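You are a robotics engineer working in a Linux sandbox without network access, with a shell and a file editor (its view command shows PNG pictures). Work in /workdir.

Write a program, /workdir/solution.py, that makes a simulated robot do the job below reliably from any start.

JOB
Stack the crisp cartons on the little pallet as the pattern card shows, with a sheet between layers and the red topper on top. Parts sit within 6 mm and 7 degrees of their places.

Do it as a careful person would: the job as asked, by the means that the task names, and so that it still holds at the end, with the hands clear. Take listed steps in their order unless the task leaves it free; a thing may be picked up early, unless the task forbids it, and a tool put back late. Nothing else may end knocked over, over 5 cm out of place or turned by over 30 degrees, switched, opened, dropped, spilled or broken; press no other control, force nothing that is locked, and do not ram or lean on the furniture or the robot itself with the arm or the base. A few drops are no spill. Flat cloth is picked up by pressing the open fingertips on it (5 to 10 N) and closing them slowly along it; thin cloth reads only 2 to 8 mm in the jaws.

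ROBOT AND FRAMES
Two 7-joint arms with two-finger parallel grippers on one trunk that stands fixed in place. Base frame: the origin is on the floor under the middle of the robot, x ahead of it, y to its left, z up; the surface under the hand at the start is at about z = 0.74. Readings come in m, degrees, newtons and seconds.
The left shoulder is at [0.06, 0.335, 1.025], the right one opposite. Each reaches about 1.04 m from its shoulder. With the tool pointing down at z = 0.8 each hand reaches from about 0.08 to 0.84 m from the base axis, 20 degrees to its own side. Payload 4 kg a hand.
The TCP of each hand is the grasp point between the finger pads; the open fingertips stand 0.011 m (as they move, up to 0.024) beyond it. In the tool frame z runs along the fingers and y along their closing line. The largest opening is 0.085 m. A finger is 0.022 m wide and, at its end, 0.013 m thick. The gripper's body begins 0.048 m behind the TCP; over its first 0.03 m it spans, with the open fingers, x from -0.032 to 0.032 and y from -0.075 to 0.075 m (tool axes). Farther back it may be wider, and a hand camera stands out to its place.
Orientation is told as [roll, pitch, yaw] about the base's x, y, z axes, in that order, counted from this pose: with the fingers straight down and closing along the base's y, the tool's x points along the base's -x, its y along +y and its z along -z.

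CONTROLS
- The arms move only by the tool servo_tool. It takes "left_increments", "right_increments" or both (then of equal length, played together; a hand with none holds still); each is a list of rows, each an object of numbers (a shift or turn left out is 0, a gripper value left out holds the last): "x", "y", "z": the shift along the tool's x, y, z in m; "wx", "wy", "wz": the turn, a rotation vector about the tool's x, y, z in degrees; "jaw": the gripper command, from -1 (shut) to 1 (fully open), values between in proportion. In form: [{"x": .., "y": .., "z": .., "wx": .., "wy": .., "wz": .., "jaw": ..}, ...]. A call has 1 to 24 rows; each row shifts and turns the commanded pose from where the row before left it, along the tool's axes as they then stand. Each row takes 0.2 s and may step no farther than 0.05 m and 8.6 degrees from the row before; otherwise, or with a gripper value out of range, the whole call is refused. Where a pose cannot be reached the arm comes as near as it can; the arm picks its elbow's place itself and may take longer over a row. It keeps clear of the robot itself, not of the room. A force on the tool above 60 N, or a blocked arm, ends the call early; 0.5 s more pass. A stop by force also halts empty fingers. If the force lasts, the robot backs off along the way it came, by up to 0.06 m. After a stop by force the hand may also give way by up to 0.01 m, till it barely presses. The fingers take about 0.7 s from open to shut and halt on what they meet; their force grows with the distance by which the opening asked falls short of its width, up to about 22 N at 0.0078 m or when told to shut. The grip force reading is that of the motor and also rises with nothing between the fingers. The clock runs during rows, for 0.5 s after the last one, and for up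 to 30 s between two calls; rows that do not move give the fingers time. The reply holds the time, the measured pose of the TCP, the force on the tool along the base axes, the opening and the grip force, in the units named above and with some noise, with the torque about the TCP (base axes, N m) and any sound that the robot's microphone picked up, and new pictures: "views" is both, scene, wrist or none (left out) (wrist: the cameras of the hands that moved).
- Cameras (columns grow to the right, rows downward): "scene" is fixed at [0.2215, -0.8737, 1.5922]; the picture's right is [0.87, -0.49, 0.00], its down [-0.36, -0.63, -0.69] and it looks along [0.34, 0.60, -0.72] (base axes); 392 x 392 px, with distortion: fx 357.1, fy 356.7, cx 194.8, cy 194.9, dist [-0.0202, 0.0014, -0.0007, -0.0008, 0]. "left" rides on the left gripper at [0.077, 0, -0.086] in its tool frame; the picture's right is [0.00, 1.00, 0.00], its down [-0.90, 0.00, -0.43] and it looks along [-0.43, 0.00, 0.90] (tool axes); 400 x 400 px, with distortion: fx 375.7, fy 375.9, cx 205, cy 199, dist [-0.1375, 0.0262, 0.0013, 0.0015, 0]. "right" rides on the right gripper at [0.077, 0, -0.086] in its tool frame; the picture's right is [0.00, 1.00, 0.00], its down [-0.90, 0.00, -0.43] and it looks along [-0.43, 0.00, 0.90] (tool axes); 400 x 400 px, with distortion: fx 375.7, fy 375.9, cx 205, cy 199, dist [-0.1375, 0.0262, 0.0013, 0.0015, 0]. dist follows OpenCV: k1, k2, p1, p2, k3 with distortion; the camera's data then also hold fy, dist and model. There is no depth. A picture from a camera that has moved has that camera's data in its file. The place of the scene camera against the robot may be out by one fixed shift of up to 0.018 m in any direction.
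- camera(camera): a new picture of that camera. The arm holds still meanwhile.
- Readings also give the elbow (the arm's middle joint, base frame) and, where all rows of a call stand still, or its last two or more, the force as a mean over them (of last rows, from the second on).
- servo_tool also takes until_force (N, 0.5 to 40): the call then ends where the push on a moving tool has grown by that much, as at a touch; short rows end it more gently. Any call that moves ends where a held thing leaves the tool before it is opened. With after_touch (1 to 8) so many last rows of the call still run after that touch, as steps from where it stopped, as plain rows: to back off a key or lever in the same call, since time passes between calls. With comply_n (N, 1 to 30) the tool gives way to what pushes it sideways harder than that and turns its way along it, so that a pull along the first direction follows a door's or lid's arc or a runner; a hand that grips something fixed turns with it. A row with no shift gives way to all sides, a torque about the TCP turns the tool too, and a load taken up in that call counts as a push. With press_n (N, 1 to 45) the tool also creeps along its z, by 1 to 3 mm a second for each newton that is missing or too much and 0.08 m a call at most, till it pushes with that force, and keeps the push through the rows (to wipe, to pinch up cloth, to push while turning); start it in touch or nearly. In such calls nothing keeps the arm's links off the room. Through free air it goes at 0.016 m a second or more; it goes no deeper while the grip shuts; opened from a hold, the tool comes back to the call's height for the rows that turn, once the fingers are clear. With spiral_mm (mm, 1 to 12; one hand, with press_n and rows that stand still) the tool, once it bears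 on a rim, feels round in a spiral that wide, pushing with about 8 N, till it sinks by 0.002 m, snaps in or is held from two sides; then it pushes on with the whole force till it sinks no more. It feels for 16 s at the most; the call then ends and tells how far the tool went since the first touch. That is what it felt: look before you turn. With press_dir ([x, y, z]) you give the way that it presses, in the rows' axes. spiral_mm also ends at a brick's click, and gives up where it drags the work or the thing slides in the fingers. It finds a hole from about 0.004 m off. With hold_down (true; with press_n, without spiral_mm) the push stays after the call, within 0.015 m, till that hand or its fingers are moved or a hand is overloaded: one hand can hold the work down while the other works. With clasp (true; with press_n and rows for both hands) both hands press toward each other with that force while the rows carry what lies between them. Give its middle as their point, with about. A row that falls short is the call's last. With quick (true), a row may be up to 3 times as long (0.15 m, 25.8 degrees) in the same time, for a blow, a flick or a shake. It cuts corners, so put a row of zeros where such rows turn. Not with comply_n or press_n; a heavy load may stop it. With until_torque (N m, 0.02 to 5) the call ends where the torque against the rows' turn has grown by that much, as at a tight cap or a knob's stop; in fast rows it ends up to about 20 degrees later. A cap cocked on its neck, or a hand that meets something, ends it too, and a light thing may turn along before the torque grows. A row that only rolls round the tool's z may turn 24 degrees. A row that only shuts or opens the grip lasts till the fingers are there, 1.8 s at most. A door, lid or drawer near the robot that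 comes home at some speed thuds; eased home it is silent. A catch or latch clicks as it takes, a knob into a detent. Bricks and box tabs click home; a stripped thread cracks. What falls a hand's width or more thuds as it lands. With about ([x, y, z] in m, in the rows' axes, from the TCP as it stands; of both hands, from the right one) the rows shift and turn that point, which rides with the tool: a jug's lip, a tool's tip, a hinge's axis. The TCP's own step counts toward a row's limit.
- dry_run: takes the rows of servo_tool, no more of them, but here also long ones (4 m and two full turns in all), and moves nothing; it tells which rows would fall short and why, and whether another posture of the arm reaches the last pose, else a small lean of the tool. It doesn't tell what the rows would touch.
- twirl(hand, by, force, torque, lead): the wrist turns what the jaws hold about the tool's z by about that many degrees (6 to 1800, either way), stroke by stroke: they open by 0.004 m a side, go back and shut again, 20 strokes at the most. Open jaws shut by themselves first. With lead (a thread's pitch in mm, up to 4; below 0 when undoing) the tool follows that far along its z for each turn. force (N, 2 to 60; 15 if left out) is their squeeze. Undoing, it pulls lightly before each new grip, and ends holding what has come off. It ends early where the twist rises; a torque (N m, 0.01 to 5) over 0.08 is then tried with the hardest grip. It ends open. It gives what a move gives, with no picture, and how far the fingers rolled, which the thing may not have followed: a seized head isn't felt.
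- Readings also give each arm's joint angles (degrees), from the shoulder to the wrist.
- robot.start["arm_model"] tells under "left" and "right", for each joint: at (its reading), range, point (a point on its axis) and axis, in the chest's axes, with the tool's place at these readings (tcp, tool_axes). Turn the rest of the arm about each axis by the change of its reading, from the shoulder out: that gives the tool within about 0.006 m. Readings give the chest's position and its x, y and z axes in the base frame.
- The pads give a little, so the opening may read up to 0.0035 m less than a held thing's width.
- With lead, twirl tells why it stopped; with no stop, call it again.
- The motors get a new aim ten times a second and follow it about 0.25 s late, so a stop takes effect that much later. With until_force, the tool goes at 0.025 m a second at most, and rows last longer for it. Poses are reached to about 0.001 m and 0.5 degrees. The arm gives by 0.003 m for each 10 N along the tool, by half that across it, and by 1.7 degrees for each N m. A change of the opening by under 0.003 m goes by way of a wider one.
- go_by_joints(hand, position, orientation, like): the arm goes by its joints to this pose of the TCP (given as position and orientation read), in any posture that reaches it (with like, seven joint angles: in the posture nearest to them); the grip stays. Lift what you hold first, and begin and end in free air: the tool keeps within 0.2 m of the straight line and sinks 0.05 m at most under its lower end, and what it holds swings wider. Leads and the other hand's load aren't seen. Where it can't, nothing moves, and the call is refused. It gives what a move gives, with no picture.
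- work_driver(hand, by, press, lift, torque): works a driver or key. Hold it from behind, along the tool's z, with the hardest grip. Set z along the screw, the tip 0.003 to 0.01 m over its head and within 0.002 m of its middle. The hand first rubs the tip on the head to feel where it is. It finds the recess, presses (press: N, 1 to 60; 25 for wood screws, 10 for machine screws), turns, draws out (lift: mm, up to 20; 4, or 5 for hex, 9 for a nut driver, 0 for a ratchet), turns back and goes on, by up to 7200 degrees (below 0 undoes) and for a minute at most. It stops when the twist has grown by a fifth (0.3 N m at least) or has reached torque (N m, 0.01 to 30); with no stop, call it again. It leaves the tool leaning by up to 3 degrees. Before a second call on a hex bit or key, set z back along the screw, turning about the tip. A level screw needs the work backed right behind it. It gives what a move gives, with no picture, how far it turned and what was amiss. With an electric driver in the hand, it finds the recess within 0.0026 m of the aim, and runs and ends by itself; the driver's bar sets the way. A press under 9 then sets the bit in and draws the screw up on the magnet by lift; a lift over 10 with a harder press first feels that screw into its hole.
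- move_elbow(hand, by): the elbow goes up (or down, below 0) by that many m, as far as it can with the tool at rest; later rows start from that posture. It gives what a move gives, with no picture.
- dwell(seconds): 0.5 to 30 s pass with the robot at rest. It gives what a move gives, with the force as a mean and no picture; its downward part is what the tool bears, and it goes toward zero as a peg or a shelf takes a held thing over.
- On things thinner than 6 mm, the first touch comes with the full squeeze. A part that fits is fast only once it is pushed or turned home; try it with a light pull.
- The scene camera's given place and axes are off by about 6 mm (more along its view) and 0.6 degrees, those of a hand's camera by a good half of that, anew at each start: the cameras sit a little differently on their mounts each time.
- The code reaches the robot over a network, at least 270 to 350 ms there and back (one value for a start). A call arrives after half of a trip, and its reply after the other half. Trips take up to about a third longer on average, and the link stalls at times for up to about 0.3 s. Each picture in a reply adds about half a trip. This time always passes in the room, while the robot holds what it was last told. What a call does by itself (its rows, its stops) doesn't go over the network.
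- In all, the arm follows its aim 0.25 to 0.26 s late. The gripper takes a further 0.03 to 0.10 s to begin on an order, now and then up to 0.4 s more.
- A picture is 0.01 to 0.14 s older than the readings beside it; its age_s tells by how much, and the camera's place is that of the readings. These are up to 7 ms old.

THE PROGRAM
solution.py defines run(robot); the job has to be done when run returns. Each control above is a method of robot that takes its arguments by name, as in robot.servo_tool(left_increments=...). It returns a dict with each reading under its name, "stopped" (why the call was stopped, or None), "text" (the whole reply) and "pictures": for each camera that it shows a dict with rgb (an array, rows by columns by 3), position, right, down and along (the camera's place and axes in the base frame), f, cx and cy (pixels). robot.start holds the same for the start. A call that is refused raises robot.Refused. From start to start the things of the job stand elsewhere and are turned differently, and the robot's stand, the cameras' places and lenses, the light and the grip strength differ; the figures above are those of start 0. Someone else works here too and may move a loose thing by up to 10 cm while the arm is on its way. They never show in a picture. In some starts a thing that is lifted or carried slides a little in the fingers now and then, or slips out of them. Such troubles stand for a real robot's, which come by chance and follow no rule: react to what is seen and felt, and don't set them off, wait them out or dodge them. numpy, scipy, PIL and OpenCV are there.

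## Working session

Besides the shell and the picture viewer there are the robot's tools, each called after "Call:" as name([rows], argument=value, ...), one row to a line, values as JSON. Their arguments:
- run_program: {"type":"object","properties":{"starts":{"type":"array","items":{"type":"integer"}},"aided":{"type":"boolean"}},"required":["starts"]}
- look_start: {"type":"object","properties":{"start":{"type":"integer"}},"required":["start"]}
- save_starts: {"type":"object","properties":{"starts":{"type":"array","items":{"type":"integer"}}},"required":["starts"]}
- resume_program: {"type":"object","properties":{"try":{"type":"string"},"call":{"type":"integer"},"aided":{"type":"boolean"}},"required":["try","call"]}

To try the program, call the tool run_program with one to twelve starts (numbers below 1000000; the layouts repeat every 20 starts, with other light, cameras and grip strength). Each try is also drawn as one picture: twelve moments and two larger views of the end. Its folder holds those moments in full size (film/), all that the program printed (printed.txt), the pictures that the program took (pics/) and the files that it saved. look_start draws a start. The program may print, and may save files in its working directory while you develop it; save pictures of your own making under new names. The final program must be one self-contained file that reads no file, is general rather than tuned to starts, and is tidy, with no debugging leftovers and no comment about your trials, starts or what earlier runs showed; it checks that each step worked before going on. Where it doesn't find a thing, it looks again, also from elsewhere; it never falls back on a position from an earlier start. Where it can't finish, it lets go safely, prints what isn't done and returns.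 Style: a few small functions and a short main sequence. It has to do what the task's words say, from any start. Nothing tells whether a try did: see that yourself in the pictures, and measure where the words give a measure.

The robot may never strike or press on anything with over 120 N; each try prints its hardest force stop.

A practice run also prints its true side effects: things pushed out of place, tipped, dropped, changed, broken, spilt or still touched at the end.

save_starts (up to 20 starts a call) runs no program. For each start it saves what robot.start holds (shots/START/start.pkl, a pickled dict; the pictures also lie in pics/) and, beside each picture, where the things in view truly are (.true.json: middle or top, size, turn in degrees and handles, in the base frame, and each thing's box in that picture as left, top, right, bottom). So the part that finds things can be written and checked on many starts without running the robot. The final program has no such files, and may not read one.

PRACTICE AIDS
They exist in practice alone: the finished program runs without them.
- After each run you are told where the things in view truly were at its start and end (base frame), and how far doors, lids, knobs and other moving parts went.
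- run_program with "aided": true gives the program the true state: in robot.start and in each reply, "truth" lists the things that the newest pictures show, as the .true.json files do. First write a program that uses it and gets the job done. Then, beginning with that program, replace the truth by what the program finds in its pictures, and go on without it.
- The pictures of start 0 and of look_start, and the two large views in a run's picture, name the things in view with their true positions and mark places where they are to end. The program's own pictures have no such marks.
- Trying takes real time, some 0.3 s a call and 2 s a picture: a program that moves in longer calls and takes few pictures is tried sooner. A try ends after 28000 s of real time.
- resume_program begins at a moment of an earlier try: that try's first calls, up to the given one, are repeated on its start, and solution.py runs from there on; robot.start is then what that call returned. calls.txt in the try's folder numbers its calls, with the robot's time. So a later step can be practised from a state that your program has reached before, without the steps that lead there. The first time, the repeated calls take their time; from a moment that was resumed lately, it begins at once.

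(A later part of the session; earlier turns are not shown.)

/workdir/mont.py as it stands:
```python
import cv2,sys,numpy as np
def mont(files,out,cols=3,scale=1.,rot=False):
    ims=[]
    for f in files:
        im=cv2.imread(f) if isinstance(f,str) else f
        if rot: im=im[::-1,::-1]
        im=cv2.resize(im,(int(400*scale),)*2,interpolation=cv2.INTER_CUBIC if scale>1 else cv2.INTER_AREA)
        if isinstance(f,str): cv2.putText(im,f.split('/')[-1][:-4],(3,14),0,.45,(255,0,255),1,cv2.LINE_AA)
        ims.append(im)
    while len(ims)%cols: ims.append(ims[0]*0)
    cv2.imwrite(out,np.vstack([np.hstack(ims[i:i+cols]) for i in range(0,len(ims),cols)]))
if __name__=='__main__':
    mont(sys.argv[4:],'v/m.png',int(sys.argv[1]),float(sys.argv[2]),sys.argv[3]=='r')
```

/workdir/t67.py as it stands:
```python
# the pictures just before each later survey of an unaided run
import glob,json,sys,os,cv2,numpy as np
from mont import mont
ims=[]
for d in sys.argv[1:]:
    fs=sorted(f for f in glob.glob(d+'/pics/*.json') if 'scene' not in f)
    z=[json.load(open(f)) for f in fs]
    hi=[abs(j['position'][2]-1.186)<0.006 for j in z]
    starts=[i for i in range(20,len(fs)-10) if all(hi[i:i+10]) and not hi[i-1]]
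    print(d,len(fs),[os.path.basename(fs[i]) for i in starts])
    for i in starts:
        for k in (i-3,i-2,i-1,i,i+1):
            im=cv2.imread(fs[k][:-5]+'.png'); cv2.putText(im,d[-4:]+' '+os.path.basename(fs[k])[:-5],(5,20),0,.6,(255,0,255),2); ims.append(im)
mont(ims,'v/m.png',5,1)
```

View /workdir/v/m.png

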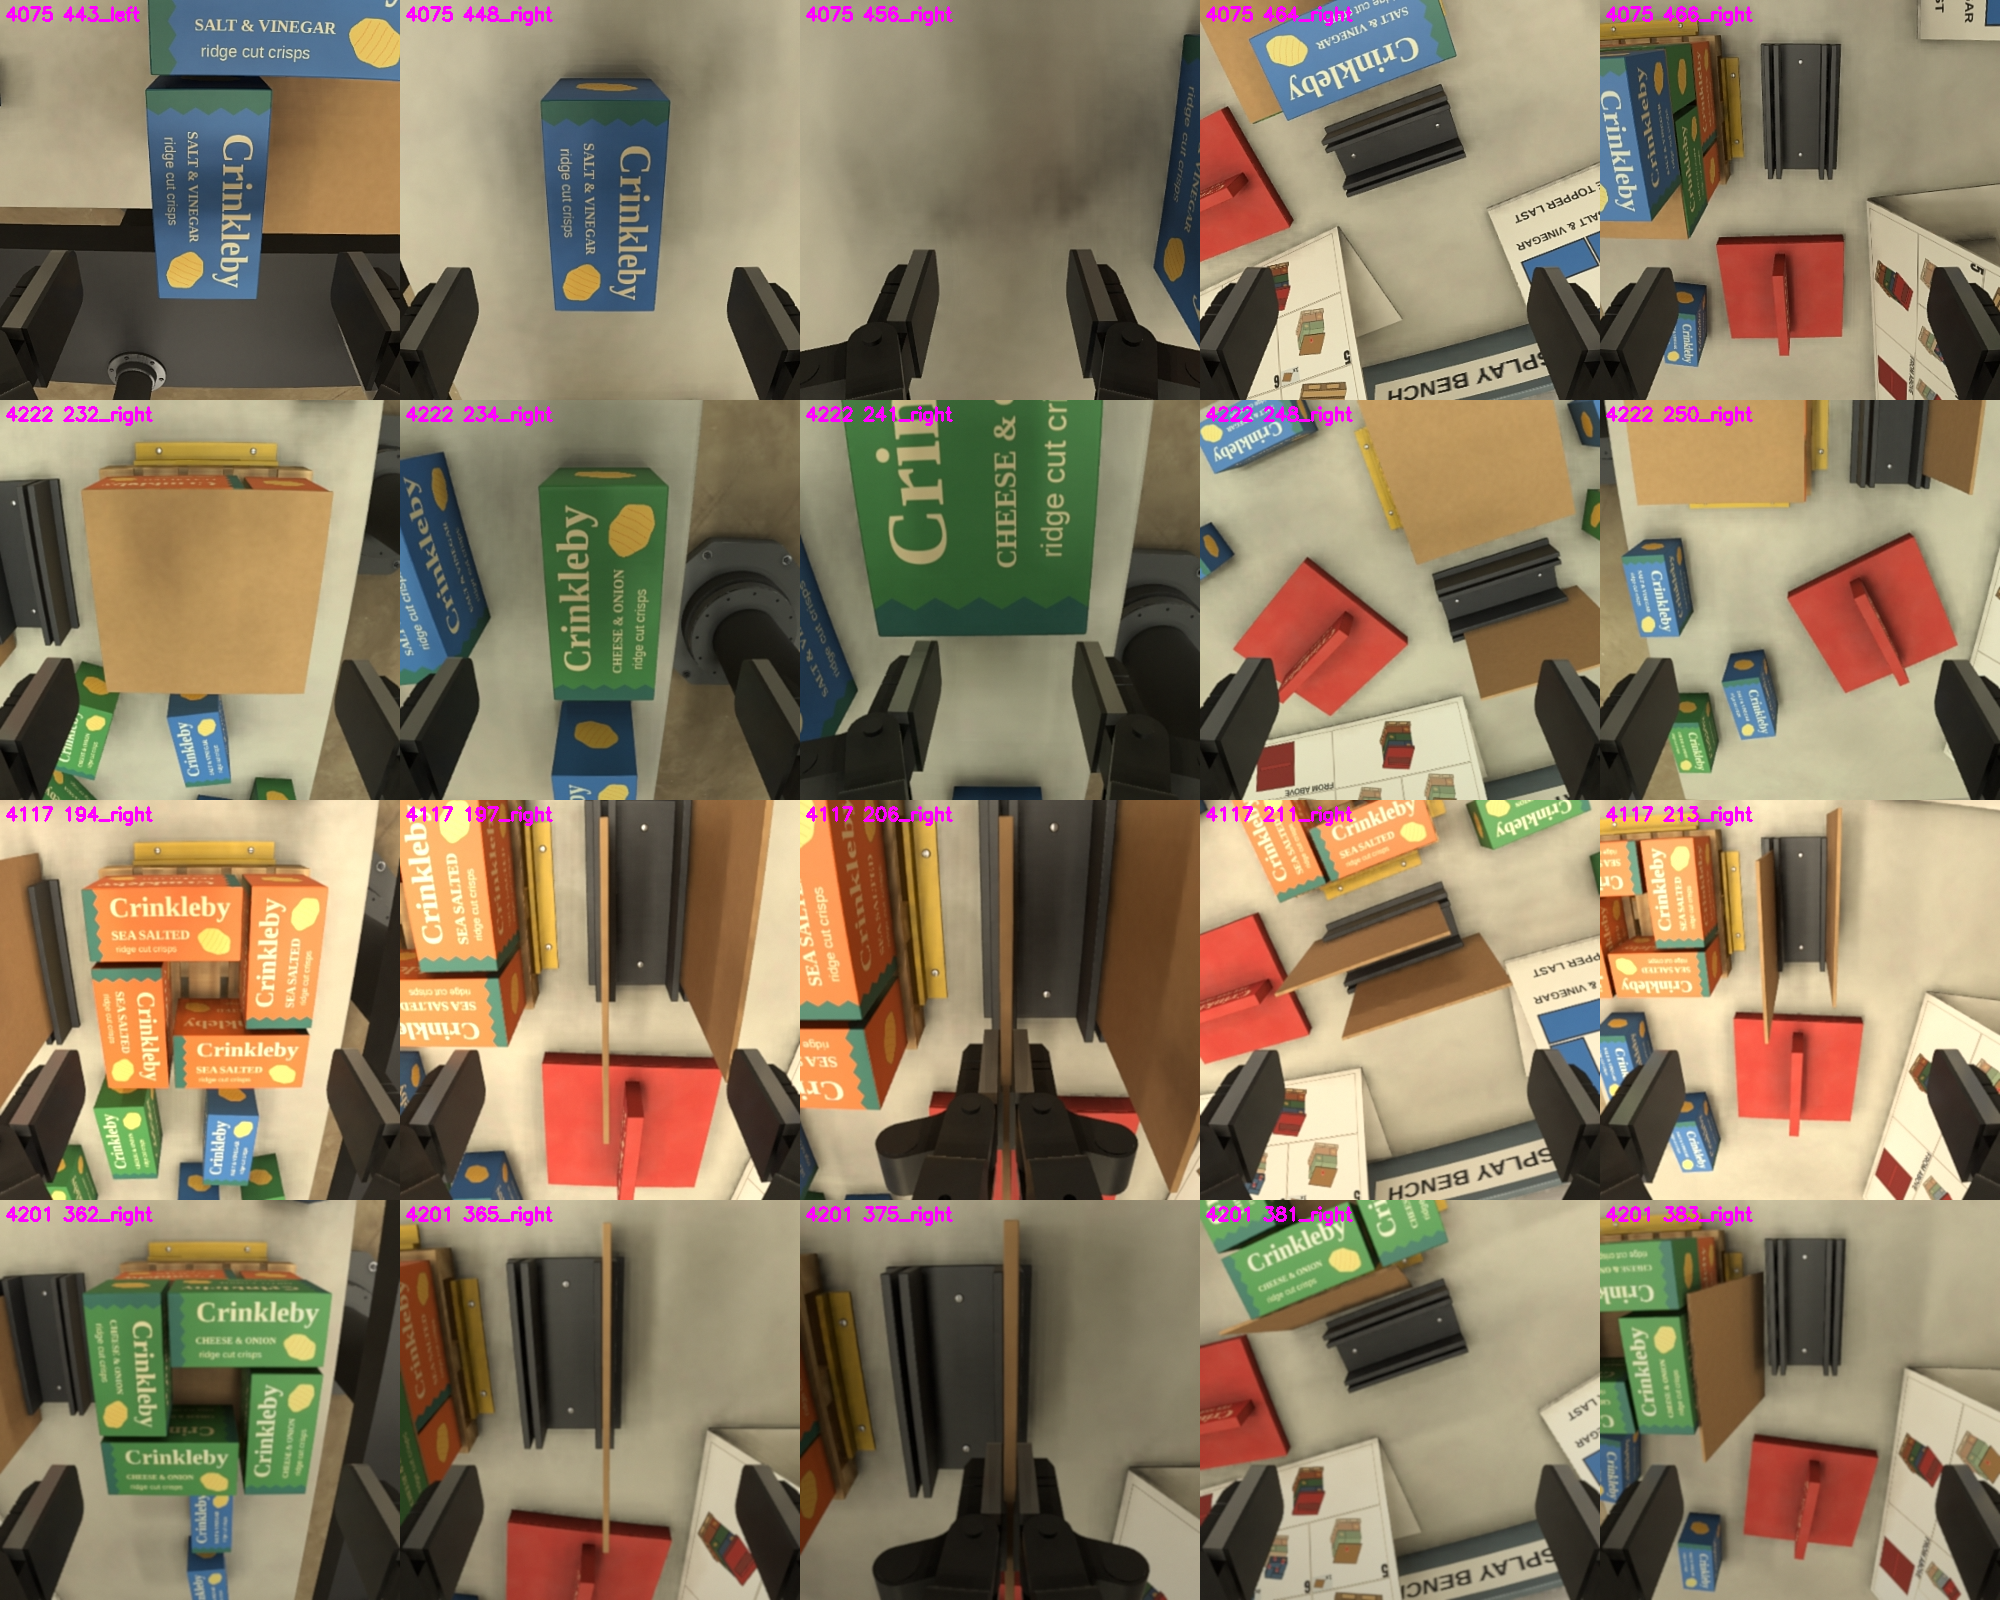

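Call:
run_program(starts=[4264,4285,4306,4327,4348,4369,4390,4411,4432,4453,4474,4495])

```text
start 4264: the program ran to its end; ended at 1214 s after 525 calls; force stops 0; side effects: none; picture: runs/045_start4264/film.png
truly, at the start (base frame, m): orange crisp carton middle [0.299, 0.028, 0.773], turned -89.0 degrees; orange crisp carton middle [0.378, -0.357, 0.773], turned -78.0 degrees; orange crisp carton middle [0.454, 0.161, 0.773], turned -73.0 degrees; orange crisp carton middle [0.564, 0.025, 0.773], turned -82.0 degrees; tier sheet middle [0.515, -0.18, 0.825], turned -90.0 degrees; green crisp carton middle [0.48, 0.017, 0.773], turned -92.0 degrees; green crisp carton middle [0.286, -0.504, 0.773], turned -102.0 degrees; green crisp carton middle [0.567, 0.205, 0.773], turned -73.0 degrees; tier sheet middle [0.575, -0.14, 0.825], turned -90.0 degrees; blue crisp carton middle [0.385, 0.014, 0.773], turned -85.0 degrees; blue crisp carton middle [0.282, -0.352, 0.773], turned -72.0 degrees; blue crisp carton middle [0.366, 0.206, 0.773], turned -81.0 degrees; blue crisp carton middle [0.378, -0.485, 0.773], turned -88.0 degrees; display topper middle [0.529, -0.465, 0.775], turned -95.0 degrees; display pallet middle [0.37, -0.16, 0.756], turned -90.0 degrees; pattern card middle [0.788, 0.165, 0.873], turned -95.0 degrees
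truly, at the end (base frame, m): orange crisp carton middle [0.343, -0.106, 0.805], turned 0.0 degrees; orange crisp carton middle [0.397, -0.215, 0.805], turned 0.0 degrees; orange crisp carton middle [0.315, -0.188, 0.805], turned -90.0 degrees; tier sheet middle [0.371, -0.162, 0.839], turned 180.0 degrees; green crisp carton middle [0.397, -0.105, 0.874], turned -180.0 degrees; green crisp carton middle [0.425, -0.187, 0.874], turned -90.0 degrees; green crisp carton middle [0.342, -0.214, 0.874], turned 0.0 degrees; green crisp carton middle [0.315, -0.133, 0.874], turned -90.0 degrees; tier sheet middle [0.371, -0.161, 0.908], turned 180.0 degrees; blue crisp carton middle [0.341, -0.106, 0.943], turned 180.0 degrees; blue crisp carton middle [0.397, -0.215, 0.943], turned 180.0 degrees; blue crisp carton middle [0.315, -0.188, 0.943], turned 90.0 degrees; display topper middle [0.37, -0.16, 0.993], turned 90.0 degrees; leaflet middle [0.76, -0.455, 0.873], turned -89.0 degrees
Mishap: the fingers landed on something at the orange part
The stack is complete.

start 4285: the program ran to its end; ended at 1120 s after 524 calls; force stops 0; side effects: none; picture: runs/045_start4285/film.png
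truly, at the start (base frame, m): orange crisp carton middle [0.286, 0.044, 0.773], turned -90.0 degrees; orange crisp carton middle [0.376, -0.365, 0.773], turned -99.0 degrees; orange crisp carton middle [0.458, 0.167, 0.773], turned -89.0 degrees; orange crisp carton middle [0.548, 0.021, 0.773], turned -74.0 degrees; tier sheet middle [0.515, -0.18, 0.825], turned -90.0 degrees; green crisp carton middle [0.266, 0.167, 0.773], turned -92.0 degrees; green crisp carton middle [0.455, 0.036, 0.773], turned -92.0 degrees; green crisp carton middle [0.298, -0.51, 0.773], turned -84.0 degrees; green crisp carton middle [0.576, 0.158, 0.773], turned -122.0 degrees; tier sheet middle [0.575, -0.14, 0.825], turned -90.0 degrees; blue crisp carton middle [0.365, 0.034, 0.773], turned -87.0 degrees; blue crisp carton middle [0.285, -0.379, 0.773], turned -77.0 degrees; blue crisp carton middle [0.365, 0.184, 0.773], turned -83.0 degrees; blue crisp carton middle [0.386, -0.489, 0.773], turned -94.0 degrees; display topper middle [0.57, -0.395, 0.775], turned -82.0 degrees; display pallet middle [0.37, -0.16, 0.756], turned -90.0 degrees
truly, at the end (base frame, m): orange crisp carton middle [0.398, -0.215, 0.805], turned -179.0 degrees; orange crisp carton middle [0.343, -0.105, 0.805], turned 180.0 degrees; orange crisp carton middle [0.425, -0.133, 0.805], turned -90.0 degrees; orange crisp carton middle [0.316, -0.187, 0.805], turned -90.0 degrees; tier sheet middle [0.372, -0.161, 0.839], turned -180.0 degrees; green crisp carton middle [0.344, -0.215, 0.874], turned -180.0 degrees; green crisp carton middle [0.425, -0.187, 0.874], turned 90.0 degrees; green crisp carton middle [0.315, -0.134, 0.874], turned 90.0 degrees; tier sheet middle [0.371, -0.162, 0.908],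 turned 180.0 degrees; blue crisp carton middle [0.341, -0.105, 0.943], turned -180.0 degrees; blue crisp carton middle [0.316, -0.187, 0.943], turned -90.0 degrees; display topper middle [0.368, -0.16, 0.993], turned 90.0 degrees
Mishap: the green part isn't where it was
The stack is complete.

start 4306: the program ran to its end; ended at 1033 s after 484 calls; force stops 0; side effects: none; picture: runs/045_start4306/film.png
truly, at the start (base frame, m): orange crisp carton middle [0.321, -0.008, 0.773], turned -87.0 degrees; orange crisp carton middle [0.436, -0.401, 0.773], turned -92.0 degrees; orange crisp carton middle [0.517, 0.167, 0.773], turned -89.0 degrees; orange crisp carton middle [0.618, -0.002, 0.773], turned -91.0 degrees; tier sheet middle [0.565, -0.23, 0.825], turned -90.0 degrees; green crisp carton middle [0.356, 0.138, 0.773], turned -91.0 degrees; green crisp carton middle [0.54, -0.022, 0.773], turned -78.0 degrees; green crisp carton middle [0.33, -0.53, 0.773], turned -77.0 degrees; green crisp carton middle [0.632, 0.145, 0.773], turned -75.0 degrees; tier sheet middle [0.625, -0.19, 0.825], turned -90.0 degrees; blue crisp carton middle [0.448, -0.032, 0.773], turned -97.0 degrees; blue crisp carton middle [0.325, -0.386, 0.773], turned -51.0 degrees; blue crisp carton middle [0.448, 0.137, 0.773], turned -89.0 degrees; blue crisp carton middle [0.422, -0.55, 0.773], turned -82.0 degrees; display topper middle [0.579, -0.516, 0.775], turned -89.0 degrees; display pallet middle [0.42, -0.21, 0.756], turned -90.0 degrees
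truly, at the end (base frame, m): orange crisp carton middle [0.365, -0.237, 0.805], turned -90.0 degrees; orange crisp carton middle [0.474, -0.183, 0.805], turned 90.0 degrees; orange crisp carton middle [0.392, -0.155, 0.805], turned 180.0 degrees; tier sheet middle [0.421, -0.211, 0.839], turned -180.0 degrees; green crisp carton middle [0.447, -0.154, 0.874], turned 180.0 degrees; green crisp carton middle [0.474, -0.236, 0.874], turned -90.0 degrees; green crisp carton middle [0.392, -0.264, 0.874], turned 0.0 degrees; green crisp carton middle [0.365, -0.181, 0.874], turned -90.0 degrees; tier sheet middle [0.421, -0.21, 0.908], turned -180.0 degrees; blue crisp carton middle [0.447, -0.265, 0.943], turned 180.0 degrees; blue crisp carton middle [0.366, -0.237, 0.943], turned 90.0 degrees; blue crisp carton middle [0.475, -0.182, 0.943], turned -90.0 degrees; blue crisp carton middle [0.392, -0.155, 0.943], turned 1.0 degrees; display topper middle [0.422, -0.21, 0.993], turned 90.0 degrees
The stack is complete.

start 4327: the program ran to its end; ended at 1137 s after 509 calls; force stops 0; side effects: none; picture: runs/045_start4327/film.png
truly, at the start (base frame, m): orange crisp carton middle [0.327, -0.024, 0.773], turned -95.0 degrees; orange crisp carton middle [0.416, -0.395, 0.773], turned -96.0 degrees; orange crisp carton middle [0.513, 0.126, 0.773], turned -79.0 degrees; orange crisp carton middle [0.622, -0.008, 0.773], turned -85.0 degrees; tier sheet middle [0.565, -0.23, 0.825], turned -90.0 degrees; green crisp carton middle [0.327, 0.106, 0.773], turned -137.0 degrees; green crisp carton middle [0.523, -0.011, 0.773], turned 112.0 degrees; green crisp carton middle [0.349, -0.551, 0.773], turned -95.0 degrees; green crisp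 carton middle [0.622, 0.158, 0.773], turned -67.0 degrees; tier sheet middle [0.625, -0.19, 0.825], turned -90.0 degrees; blue crisp carton middle [0.424, -0.023, 0.773], turned -96.0 degrees; blue crisp carton middle [0.33, -0.4, 0.773], turned -80.0 degrees; blue crisp carton middle [0.427, 0.136, 0.773], turned -93.0 degrees; blue crisp carton middle [0.432, -0.522, 0.773], turned -84.0 degrees; display topper middle [0.578, -0.489, 0.775], turned -82.0 degrees; display pallet middle [0.42, -0.21, 0.756], turned -90.0 degrees
truly, at the end (base frame, m): orange crisp carton middle [0.474, -0.183, 0.805], turned 90.0 degrees; orange crisp carton middle [0.392, -0.155, 0.805], turned 0.0 degrees; orange crisp carton middle [0.364, -0.238, 0.805], turned -90.0 degrees; tier sheet middle [0.418, -0.211, 0.839], turned 180.0 degrees; green crisp carton middle [0.392, -0.265, 0.874], turned -180.0 degrees; green crisp carton middle [0.475, -0.238, 0.874], turned 90.0 degrees; green crisp carton middle [0.447, -0.155, 0.874], turned 0.0 degrees; green crisp carton middle [0.365, -0.182, 0.874], turned -90.0 degrees; tier sheet middle [0.42, -0.212, 0.908], turned -180.0 degrees; blue crisp carton middle [0.392, -0.155, 0.943], turned -180.0 degrees; blue crisp carton middle [0.366, -0.238, 0.943], turned 90.0 degrees; blue crisp carton middle [0.447, -0.265, 0.943], turned -180.0 degrees; display topper middle [0.42, -0.21, 0.993], turned 90.0 degrees
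Mishap: the orange part isn't where it was
The stack is complete.

start 4348: the program ran to its end; ended at 1180 s after 523 calls; force stops 0; side effects: none; picture: runs/045_start4348/film.png
truly, at the start (base frame, m): orange crisp carton middle [0.292, 0.025, 0.773], turned -86.0 degrees; orange crisp carton middle [0.367, -0.341, 0.773], turned -84.0 degrees; orange crisp carton middle [0.457, 0.167, 0.773], turned -98.0 degrees; orange crisp carton middle [0.543, 0.018, 0.773], turned -88.0 degrees; tier sheet middle [0.515, -0.18, 0.825], turned -90.0 degrees; green crisp carton middle [0.273, 0.211, 0.773], turned -98.0 degrees; green crisp carton middle [0.459, 0.033, 0.773], turned 98.0 degrees; green crisp carton middle [0.27, -0.472, 0.773], turned -87.0 degrees; green crisp carton middle [0.556, 0.19, 0.773], turned -107.0 degrees; tier sheet middle [0.575, -0.14, 0.825], turned -90.0 degrees; blue crisp carton middle [0.369, 0.044, 0.773], turned -95.0 degrees; blue crisp carton middle [0.27, -0.326, 0.773], turned -98.0 degrees; blue crisp carton middle [0.367, 0.197, 0.773], turned -74.0 degrees; blue crisp carton middle [0.361, -0.501, 0.773], turned -95.0 degrees; display topper middle [0.518, -0.429, 0.775], turned -88.0 degrees; display pallet middle [0.37, -0.16, 0.756], turned -90.0 degrees
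truly, at the end (base frame, m): orange crisp carton middle [0.398, -0.214, 0.805], turned 1.0 degrees; orange crisp carton middle [0.315, -0.187, 0.805], turned -90.0 degrees; orange crisp carton middle [0.342, -0.106, 0.805], turned 180.0 degrees; tier sheet middle [0.368, -0.16, 0.839], turned -180.0 degrees; green crisp carton middle [0.342, -0.215, 0.874], turned 180.0 degrees; green crisp carton middle [0.316, -0.132, 0.874], turned 91.0 degrees; green crisp carton middle [0.426, -0.188, 0.874], turned 90.0 degrees; tier sheet middle [0.37, -0.161, 0.908], turned -180.0 degrees; blue crisp carton middle [0.426, -0.132, 0.943], turned -90.0 degrees; blue crisp carton middle [0.343, -0.106, 0.943], turned 0.0 degrees; blue crisp carton middle [0.316, -0.188, 0.943], turned -90.0 degrees; blue crisp carton middle [0.397, -0.215, 0.943], turned 0.0 degrees; display topper middle [0.369, -0.16, 0.993], turned 90.0 degrees
Mishap: the orange part isn't where it was
The stack is complete.

start 4369: the program ran to its end; ended at 1345 s after 575 calls; force stops 0; side effects: none; picture: runs/045_start4369/film.png
truly, at the start (base frame, m): orange crisp carton middle [0.342, 0.074, 0.773], turned -97.0 degrees; orange crisp carton middle [0.415, -0.287, 0.773], turned -90.0 degrees; orange crisp carton middle [0.494, 0.258, 0.773], turned -94.0 degrees; orange crisp carton middle [0.631, 0.091, 0.773], turned -80.0 degrees; tier sheet middle [0.565, -0.13, 0.825], turned -90.0 degrees; green crisp carton middle [0.348, 0.256, 0.773], turned -87.0 degrees; green crisp carton middle [0.5, 0.099, 0.773], turned -93.0 degrees; green crisp carton middle [0.323, -0.487, 0.773], turned -102.0 degrees; green crisp carton middle [0.604, 0.266, 0.773],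 turned -14.0 degrees; tier sheet middle [0.625, -0.09, 0.825], turned -90.0 degrees; blue crisp carton middle [0.423, 0.08, 0.773], turned -89.0 degrees; blue crisp carton middle [0.318, -0.29, 0.773], turned -96.0 degrees; blue crisp carton middle [0.423, 0.22, 0.773], turned -90.0 degrees; blue crisp carton middle [0.425, -0.473, 0.773], turned -85.0 degrees; display topper middle [0.583, -0.371, 0.775], turned 19.0 degrees; display pallet middle [0.42, -0.11, 0.756], turned -90.0 degrees
truly, at the end (base frame, m): orange crisp carton middle [0.476, -0.082, 0.805], turned -90.0 degrees; orange crisp carton middle [0.393, -0.055, 0.805], turned -180.0 degrees; orange crisp carton middle [0.366, -0.135, 0.805], turned 90.0 degrees; green crisp carton middle [0.366, -0.083, 0.874], turned -90.0 degrees; green crisp carton middle [0.447, -0.055, 0.874], turned 0.0 degrees; green crisp carton middle [0.393, -0.164, 0.874], turned 0.0 degrees; tier sheet middle [0.42, -0.111, 0.908], turned 180.0 degrees; blue crisp carton middle [0.476, -0.082, 0.943], turned -90.0 degrees; blue crisp carton middle [0.448, -0.165, 0.943], turned 0.0 degrees; blue crisp carton middle [0.393, -0.055, 0.943], turned 0.0 degrees; blue crisp carton middle [0.366, -0.137, 0.943], turned 90.0 degrees; display topper middle [0.42, -0.109, 0.993], turned 90.0 degrees
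Mishap: the sheet part left the fingers
Mishap: the sheet part left the fingers
The stack is complete.

start 4390: the program ran to its end; ended at 1108 s after 509 calls; force stops 0; side effects: none; picture: runs/045_start4390/film.png
truly, at the start (base frame, m): orange crisp carton middle [0.313, 0.043, 0.773], turned -93.0 degrees; orange crisp carton middle [0.415, -0.355, 0.773], turned -99.0 degrees; orange crisp carton middle [0.501, 0.174, 0.773], turned -91.0 degrees; orange crisp carton middle [0.618, 0.037, 0.773], turned -115.0 degrees; tier sheet middle [0.565, -0.18, 0.825], turned -90.0 degrees; green crisp carton middle [0.334, 0.2, 0.773], turned -74.0 degrees; green crisp carton middle [0.507, 0.026, 0.773], turned -82.0 degrees; green crisp carton middle [0.606, 0.183, 0.773], turned 79.0 degrees; tier sheet middle [0.625, -0.14, 0.825], turned -90.0 degrees; blue crisp carton middle [0.413, 0.027, 0.773], turned -88.0 degrees; blue crisp carton middle [0.321, -0.39, 0.773], turned -91.0 degrees; blue crisp carton middle [0.419, 0.164, 0.773], turned -94.0 degrees; blue crisp carton middle [0.428, -0.508, 0.773], turned -89.0 degrees; display topper middle [0.58, -0.433, 0.775], turned -89.0 degrees; display pallet middle [0.42, -0.16, 0.756], turned -90.0 degrees; pattern card middle [0.792, 0.129, 0.873], turned -95.0 degrees
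truly, at the end (base frame, m): orange crisp carton middle [0.393, -0.105, 0.805], turned -180.0 degrees; orange crisp carton middle [0.449, -0.214, 0.805], turned -179.0 degrees; orange crisp carton middle [0.365, -0.187, 0.805], turned -90.0 degrees; orange crisp carton middle [0.475, -0.132, 0.805], turned -90.0 degrees; tier sheet middle [0.421, -0.162, 0.839], turned 180.0 degrees; green crisp carton middle [0.392, -0.215, 0.874], turned -180.0 degrees; green crisp carton middle [0.365, -0.132, 0.874], turned -90.0 degrees; green crisp carton middle [0.475, -0.188, 0.874], turned 90.0 degrees; green crisp carton middle [0.447, -0.106, 0.874], turned 180.0 degrees; tier sheet middle [0.422, -0.162, 0.908], turned -180.0 degrees; blue crisp carton middle [0.475, -0.131, 0.943], turned -90.0 degrees; blue crisp carton middle [0.365, -0.186, 0.943], turned 90.0 degrees; blue crisp carton middle [0.393, -0.104, 0.943], turned -180.0 degrees; blue crisp carton middle [0.448, -0.214, 0.943], turned 0.0 degrees; display topper middle [0.421, -0.157, 0.993], turned 90.0 degrees
The stack is complete.

start 4411: the program ran to its end; ended at 1076 s after 491 calls; force stops 0; side effects: none; picture: runs/045_start4411/film.png
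truly, at the start (base frame, m): orange crisp carton middle [0.386, 0.014, 0.773], turned -108.0 degrees; orange crisp carton middle [0.472, -0.353, 0.773], turned -106.0 degrees; orange crisp carton middle [0.558, 0.177, 0.773], turned -84.0 degrees; orange crisp carton middle [0.644, 0.023, 0.773], turned -101.0 degrees; tier sheet middle [0.615, -0.18, 0.825], turned -90.0 degrees; green crisp carton middle [0.384, 0.16, 0.773], turned -86.0 degrees; green crisp carton middle [0.563, 0.037, 0.773], turned -96.0 degrees; green crisp carton middle [0.4, -0.543, 0.773], turned -94.0 degrees; green crisp carton middle [0.674, 0.157, 0.773], turned -88.0 degrees; tier sheet middle [0.675, -0.14, 0.825], turned -90.0 degrees; blue crisp carton middle [0.476, 0.018, 0.773], turned -98.0 degrees; blue crisp carton middle [0.379, -0.334, 0.773], turned -93.0 degrees; blue crisp carton middle [0.477, 0.189, 0.773], turned -79.0 degrees; blue crisp carton middle [0.477, -0.536, 0.773], turned -91.0 degrees; display topper middle [0.627, -0.396, 0.775], turned -85.0 degrees; display pallet middle [0.47, -0.16, 0.756], turned -90.0 degrees
truly, at the end (base frame, m): orange crisp carton middle [0.415, -0.187, 0.805], turned -90.0 degrees; orange crisp carton middle [0.441, -0.104, 0.805], turned 0.0 degrees; green crisp carton middle [0.443, -0.214, 0.874], turned -180.0 degrees; green crisp carton middle [0.414, -0.132, 0.874], turned -90.0 degrees; tier sheet middle [0.469, -0.159, 0.908], turned -180.0 degrees; blue crisp carton middle [0.525, -0.132, 0.943], turned -90.0 degrees; blue crisp carton middle [0.497, -0.214, 0.943], turned 0.0 degrees; blue crisp carton middle [0.442, -0.104, 0.943], turned 0.0 degrees; display topper middle [0.469, -0.158, 0.993], turned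 90.0 degrees
The stack is complete.

start 4432: the program ran to its end; ended at 1110 s after 523 calls; force stops 0; side effects: none; picture: runs/045_start4432/film.png
truly, at the start (base frame, m): orange crisp carton middle [0.282, 0.028, 0.773], turned -72.0 degrees; orange crisp carton middle [0.378, -0.361, 0.773], turned -83.0 degrees; orange crisp carton middle [0.44, 0.19, 0.773], turned -91.0 degrees; orange crisp carton middle [0.577, 0.043, 0.773], turned 20.0 degrees; tier sheet middle [0.515, -0.18, 0.825], turned -90.0 degrees; green crisp carton middle [0.27, 0.171, 0.773], turned -85.0 degrees; green crisp carton middle [0.462, 0.005, 0.773], turned -72.0 degrees; green crisp carton middle [0.29, -0.506, 0.773], turned -75.0 degrees; green crisp carton middle [0.567, 0.148, 0.773], turned 7.0 degrees; tier sheet middle [0.575, -0.14, 0.825], turned -90.0 degrees; blue crisp carton middle [0.371, 0.035, 0.773], turned -83.0 degrees; blue crisp carton middle [0.274, -0.361, 0.773], turned -100.0 degrees; blue crisp carton middle [0.36, 0.202, 0.773], turned -101.0 degrees; blue crisp carton middle [0.378, -0.495, 0.773], turned -93.0 degrees; display topper middle [0.543, -0.412, 0.775], turned -122.0 degrees; display pallet middle [0.37, -0.16, 0.756], turned -90.0 degrees
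truly, at the end (base frame, m): orange crisp carton middle [0.342, -0.106, 0.805], turned 180.0 degrees; orange crisp carton middle [0.397, -0.213, 0.805], turned 1.0 degrees; orange crisp carton middle [0.315, -0.186, 0.805], turned -90.0 degrees; tier sheet middle [0.37, -0.159, 0.839], turned 180.0 degrees; green crisp carton middle [0.34, -0.214, 0.874], turned 180.0 degrees; green crisp carton middle [0.396, -0.105, 0.874], turned 0.0 degrees; green crisp carton middle [0.425, -0.187, 0.874], turned 90.0 degrees; green crisp carton middle [0.315, -0.132, 0.874], turned -90.0 degrees; tier sheet middle [0.37, -0.16, 0.908], turned -180.0 degrees; blue crisp carton middle [0.315, -0.186, 0.943], turned -90.0 degrees; blue crisp carton middle [0.424, -0.132, 0.943], turned -90.0 degrees; blue crisp carton middle [0.343, -0.106, 0.943], turned -180.0 degrees; blue crisp carton middle [0.397, -0.214, 0.943], turned 0.0 degrees; display topper middle [0.37, -0.159, 0.993], turned -90.0 degrees
The stack is complete.

start 4453: the program ran to its end; ended at 1060 s after 471 calls; force stops 0; side effects: none; picture: runs/045_start4453/film.png
truly, at the start (base frame, m): orange crisp carton middle [0.381, 0.097, 0.773], turned -97.0 degrees; orange crisp carton middle [0.471, -0.283, 0.773], turned -89.0 degrees; orange crisp carton middle [0.563, 0.217, 0.773], turned -94.0 degrees; orange crisp carton middle [0.629, 0.077, 0.773], turned -93.0 degrees; tier sheet middle [0.615, -0.13, 0.825], turned -90.0 degrees; green crisp carton middle [0.373, 0.256, 0.773], turned -84.0 degrees; green crisp carton middle [0.552, 0.069, 0.773], turned -89.0 degrees; green crisp carton middle [0.387, -0.392, 0.773], turned -93.0 degrees; green crisp carton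 middle [0.655, 0.209, 0.773], turned -93.0 degrees; tier sheet middle [0.675, -0.09, 0.825], turned -90.0 degrees; blue crisp carton middle [0.472, 0.098, 0.773], turned -82.0 degrees; blue crisp carton middle [0.374, -0.295, 0.773], turned -176.0 degrees; blue crisp carton middle [0.472, 0.253, 0.773], turned -88.0 degrees; blue crisp carton middle [0.483, -0.434, 0.773], turned -90.0 degrees; display topper middle [0.618, -0.343, 0.775], turned -88.0 degrees; display pallet middle [0.47, -0.11, 0.756], turned -90.0 degrees
truly, at the end (base frame, m): orange crisp carton middle [0.442, -0.055, 0.805], turned 180.0 degrees; orange crisp carton middle [0.525, -0.082, 0.805], turned -90.0 degrees; orange crisp carton middle [0.415, -0.138, 0.805], turned -90.0 degrees; tier sheet middle [0.468, -0.111, 0.839], turned -180.0 degrees; green crisp carton middle [0.443, -0.165, 0.874], turned 180.0 degrees; green crisp carton middle [0.497, -0.055, 0.874], turned 1.0 degrees; green crisp carton middle [0.415, -0.083, 0.874], turned -90.0 degrees; tier sheet middle [0.469, -0.111, 0.908], turned -180.0 degrees; blue crisp carton middle [0.524, -0.082, 0.943], turned -90.0 degrees; blue crisp carton middle [0.414, -0.137, 0.943], turned -90.0 degrees; blue crisp carton middle [0.442, -0.055, 0.943], turned 0.0 degrees; display topper middle [0.469, -0.109, 0.993], turned 91.0 degrees
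The stack is complete.

start 4474: the program ran to its end; ended at 1238 s after 591 calls; force stops 0; side effects: none; picture: runs/045_start4474/film.png
truly, at the start (base frame, m): orange crisp carton middle [0.32, -0.01, 0.773], turned -97.0 degrees; orange crisp carton middle [0.419, -0.412, 0.773], turned 83.0 degrees; orange crisp carton middle [0.506, 0.123, 0.773], turned -82.0 degrees; orange crisp carton middle [0.617, -0.006, 0.773], turned -71.0 degrees; tier sheet middle [0.565, -0.23, 0.825], turned -90.0 degrees; green crisp carton middle [0.344, 0.139, 0.773], turned -89.0 degrees; green crisp carton middle [0.532, -0.048, 0.773], turned -94.0 degrees; green crisp carton middle [0.328, -0.589, 0.773], turned -45.0 degrees; green crisp carton middle [0.634, 0.14, 0.773], turned -100.0 degrees; tier sheet middle [0.625, -0.19, 0.825], turned -90.0 degrees; blue crisp carton middle [0.432, -0.019, 0.773], turned -89.0 degrees; blue crisp carton middle [0.323, -0.383, 0.773], turned -84.0 degrees; blue crisp carton middle [0.431, 0.166, 0.773], turned -91.0 degrees; display topper middle [0.565, -0.482, 0.775], turned -90.0 degrees; display pallet middle [0.42, -0.21, 0.756], turned -90.0 degrees; pattern card middle [0.808, 0.102, 0.873], turned -85.0 degrees
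truly, at the end (base frame, m): orange crisp carton middle [0.393, -0.155, 0.805], turned -180.0 degrees; orange crisp carton middle [0.475, -0.183, 0.805], turned -90.0 degrees; orange crisp carton middle [0.447, -0.265, 0.805], turned 180.0 degrees; orange crisp carton middle [0.365, -0.238, 0.805], turned -90.0 degrees; tier sheet middle [0.419, -0.213, 0.839], turned 180.0 degrees; green crisp carton middle [0.446, -0.156, 0.874], turned 180.0 degrees; green crisp carton middle [0.392, -0.264, 0.874], turned -180.0 degrees; green crisp carton middle [0.475, -0.238, 0.874], turned 90.0 degrees; green crisp carton middle [0.365, -0.183, 0.874], turned -90.0 degrees; tier sheet middle [0.417, -0.213, 0.908], turned -180.0 degrees; blue crisp carton middle [0.475, -0.183, 0.943], turned -90.0 degrees; blue crisp carton middle [0.363, -0.238, 0.943], turned 90.0 degrees; blue crisp carton middle [0.447, -0.265, 0.943], turned 0.0 degrees; blue crisp carton middle [0.392, -0.155, 0.943], turned 0.0 degrees; display topper middle [0.419, -0.209, 0.993], turned 90.0 degrees
Mishap: the blue part landed on something
The stack is complete.

start 4495: the program ran to its end; ended at 1068 s after 479 calls; force stops 0; side effects: none; picture: runs/045_start4495/film.png
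truly, at the start (base frame, m): orange crisp carton middle [0.286, 0.046, 0.773], turned -101.0 degrees; orange crisp carton middle [0.353, -0.338, 0.773], turned -91.0 degrees; orange crisp carton middle [0.454, 0.16, 0.773], turned -98.0 degrees; orange crisp carton middle [0.545, 0.027, 0.773], turned -116.0 degrees; tier sheet middle [0.515, -0.18, 0.825], turned -90.0 degrees; green crisp carton middle [0.271, 0.191, 0.773], turned -96.0 degrees; green crisp carton middle [0.454, 0.017, 0.773], turned -92.0 degrees; green crisp carton middle [0.272, -0.483, 0.773], turned -55.0 degrees; green crisp carton middle [0.562, 0.184, 0.773], turned -93.0 degrees; tier sheet middle [0.575, -0.14, 0.825], turned -90.0 degrees; blue crisp carton middle [0.38, 0.016, 0.773], turned -92.0 degrees; blue crisp carton middle [0.271, -0.334, 0.773], turned 83.0 degrees; blue crisp carton middle [0.373, 0.166, 0.773], turned -96.0 degrees; blue crisp carton middle [0.373, -0.47, 0.773], turned -97.0 degrees; display topper middle [0.52, -0.42, 0.775], turned -88.0 degrees; display pallet middle [0.37, -0.16, 0.756], turned -90.0 degrees
truly, at the end (base frame, m): orange crisp carton middle [0.425, -0.133, 0.805], turned -90.0 degrees; orange crisp carton middle [0.341, -0.105, 0.805], turned -180.0 degrees; orange crisp carton middle [0.315, -0.188, 0.805], turned -90.0 degrees; tier sheet middle [0.369, -0.161, 0.839], turned -179.0 degrees; green crisp carton middle [0.342, -0.214, 0.874], turned -180.0 degrees; green crisp carton middle [0.397, -0.105, 0.874], turned 180.0 degrees; green crisp carton middle [0.315, -0.132, 0.874], turned -90.0 degrees; tier sheet middle [0.369, -0.161, 0.908], turned 180.0 degrees; blue crisp carton middle [0.424, -0.132, 0.943], turned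 -90.0 degrees; blue crisp carton middle [0.343, -0.105, 0.943], turned 180.0 degrees; blue crisp carton middle [0.315, -0.187, 0.943], turned -90.0 degrees; display topper middle [0.369, -0.16, 0.993], turned 90.0 degrees; leaflet middle [0.752, -0.473, 0.873], turned -83.0 degrees
The stack is complete.
```

```bash
cd /workdir; python3 t67.py runs/045_start4264 runs/045_start4474 runs/045_start4369; cp v/m.png v/mishaps.png; python3 t67.py runs/045_start4285 runs/045_start4327 runs/045_start4348; cp v/m.png v/mishaps2.png; python3 - <<'E'
import glob,cv2,sys
sys.path.insert(0,'/workdir')
from mont import mont
ims=[]
for d in sorted(glob.glob('/workdir/runs/04[45]_*')):
    im=cv2.imread(sorted(glob.glob(d+'/film/*.png'))[-1]); h=im.shape[0]
    im=cv2.resize(im[int(.15*h):int(.75*h),int(.25*h):int(.85*h)],(320,320),interpolation=cv2.INTER_CUBIC)
    cv2.putText(im,d[-4:],(5,20),0,.6,(255,0,255),2); ims.append(im)
mont(ims,'/workdir/v/ends.png',6,1)
E
cmp solution.py final_044.py && cmp solution.py runs/045_start4264/solution.py && echo same
```

```text
runs/045_start4264 127 ['070_right.json']
runs/045_start4474 129 ['524_right.json']
runs/045_start4369 140 ['197_right.json', '406_right.json']
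runs/045_start4285 122 []
runs/045_start4327 122 ['065_right.json']
runs/045_start4348 122 ['067_right.json']
same
```

View /workdir/v/ends.png

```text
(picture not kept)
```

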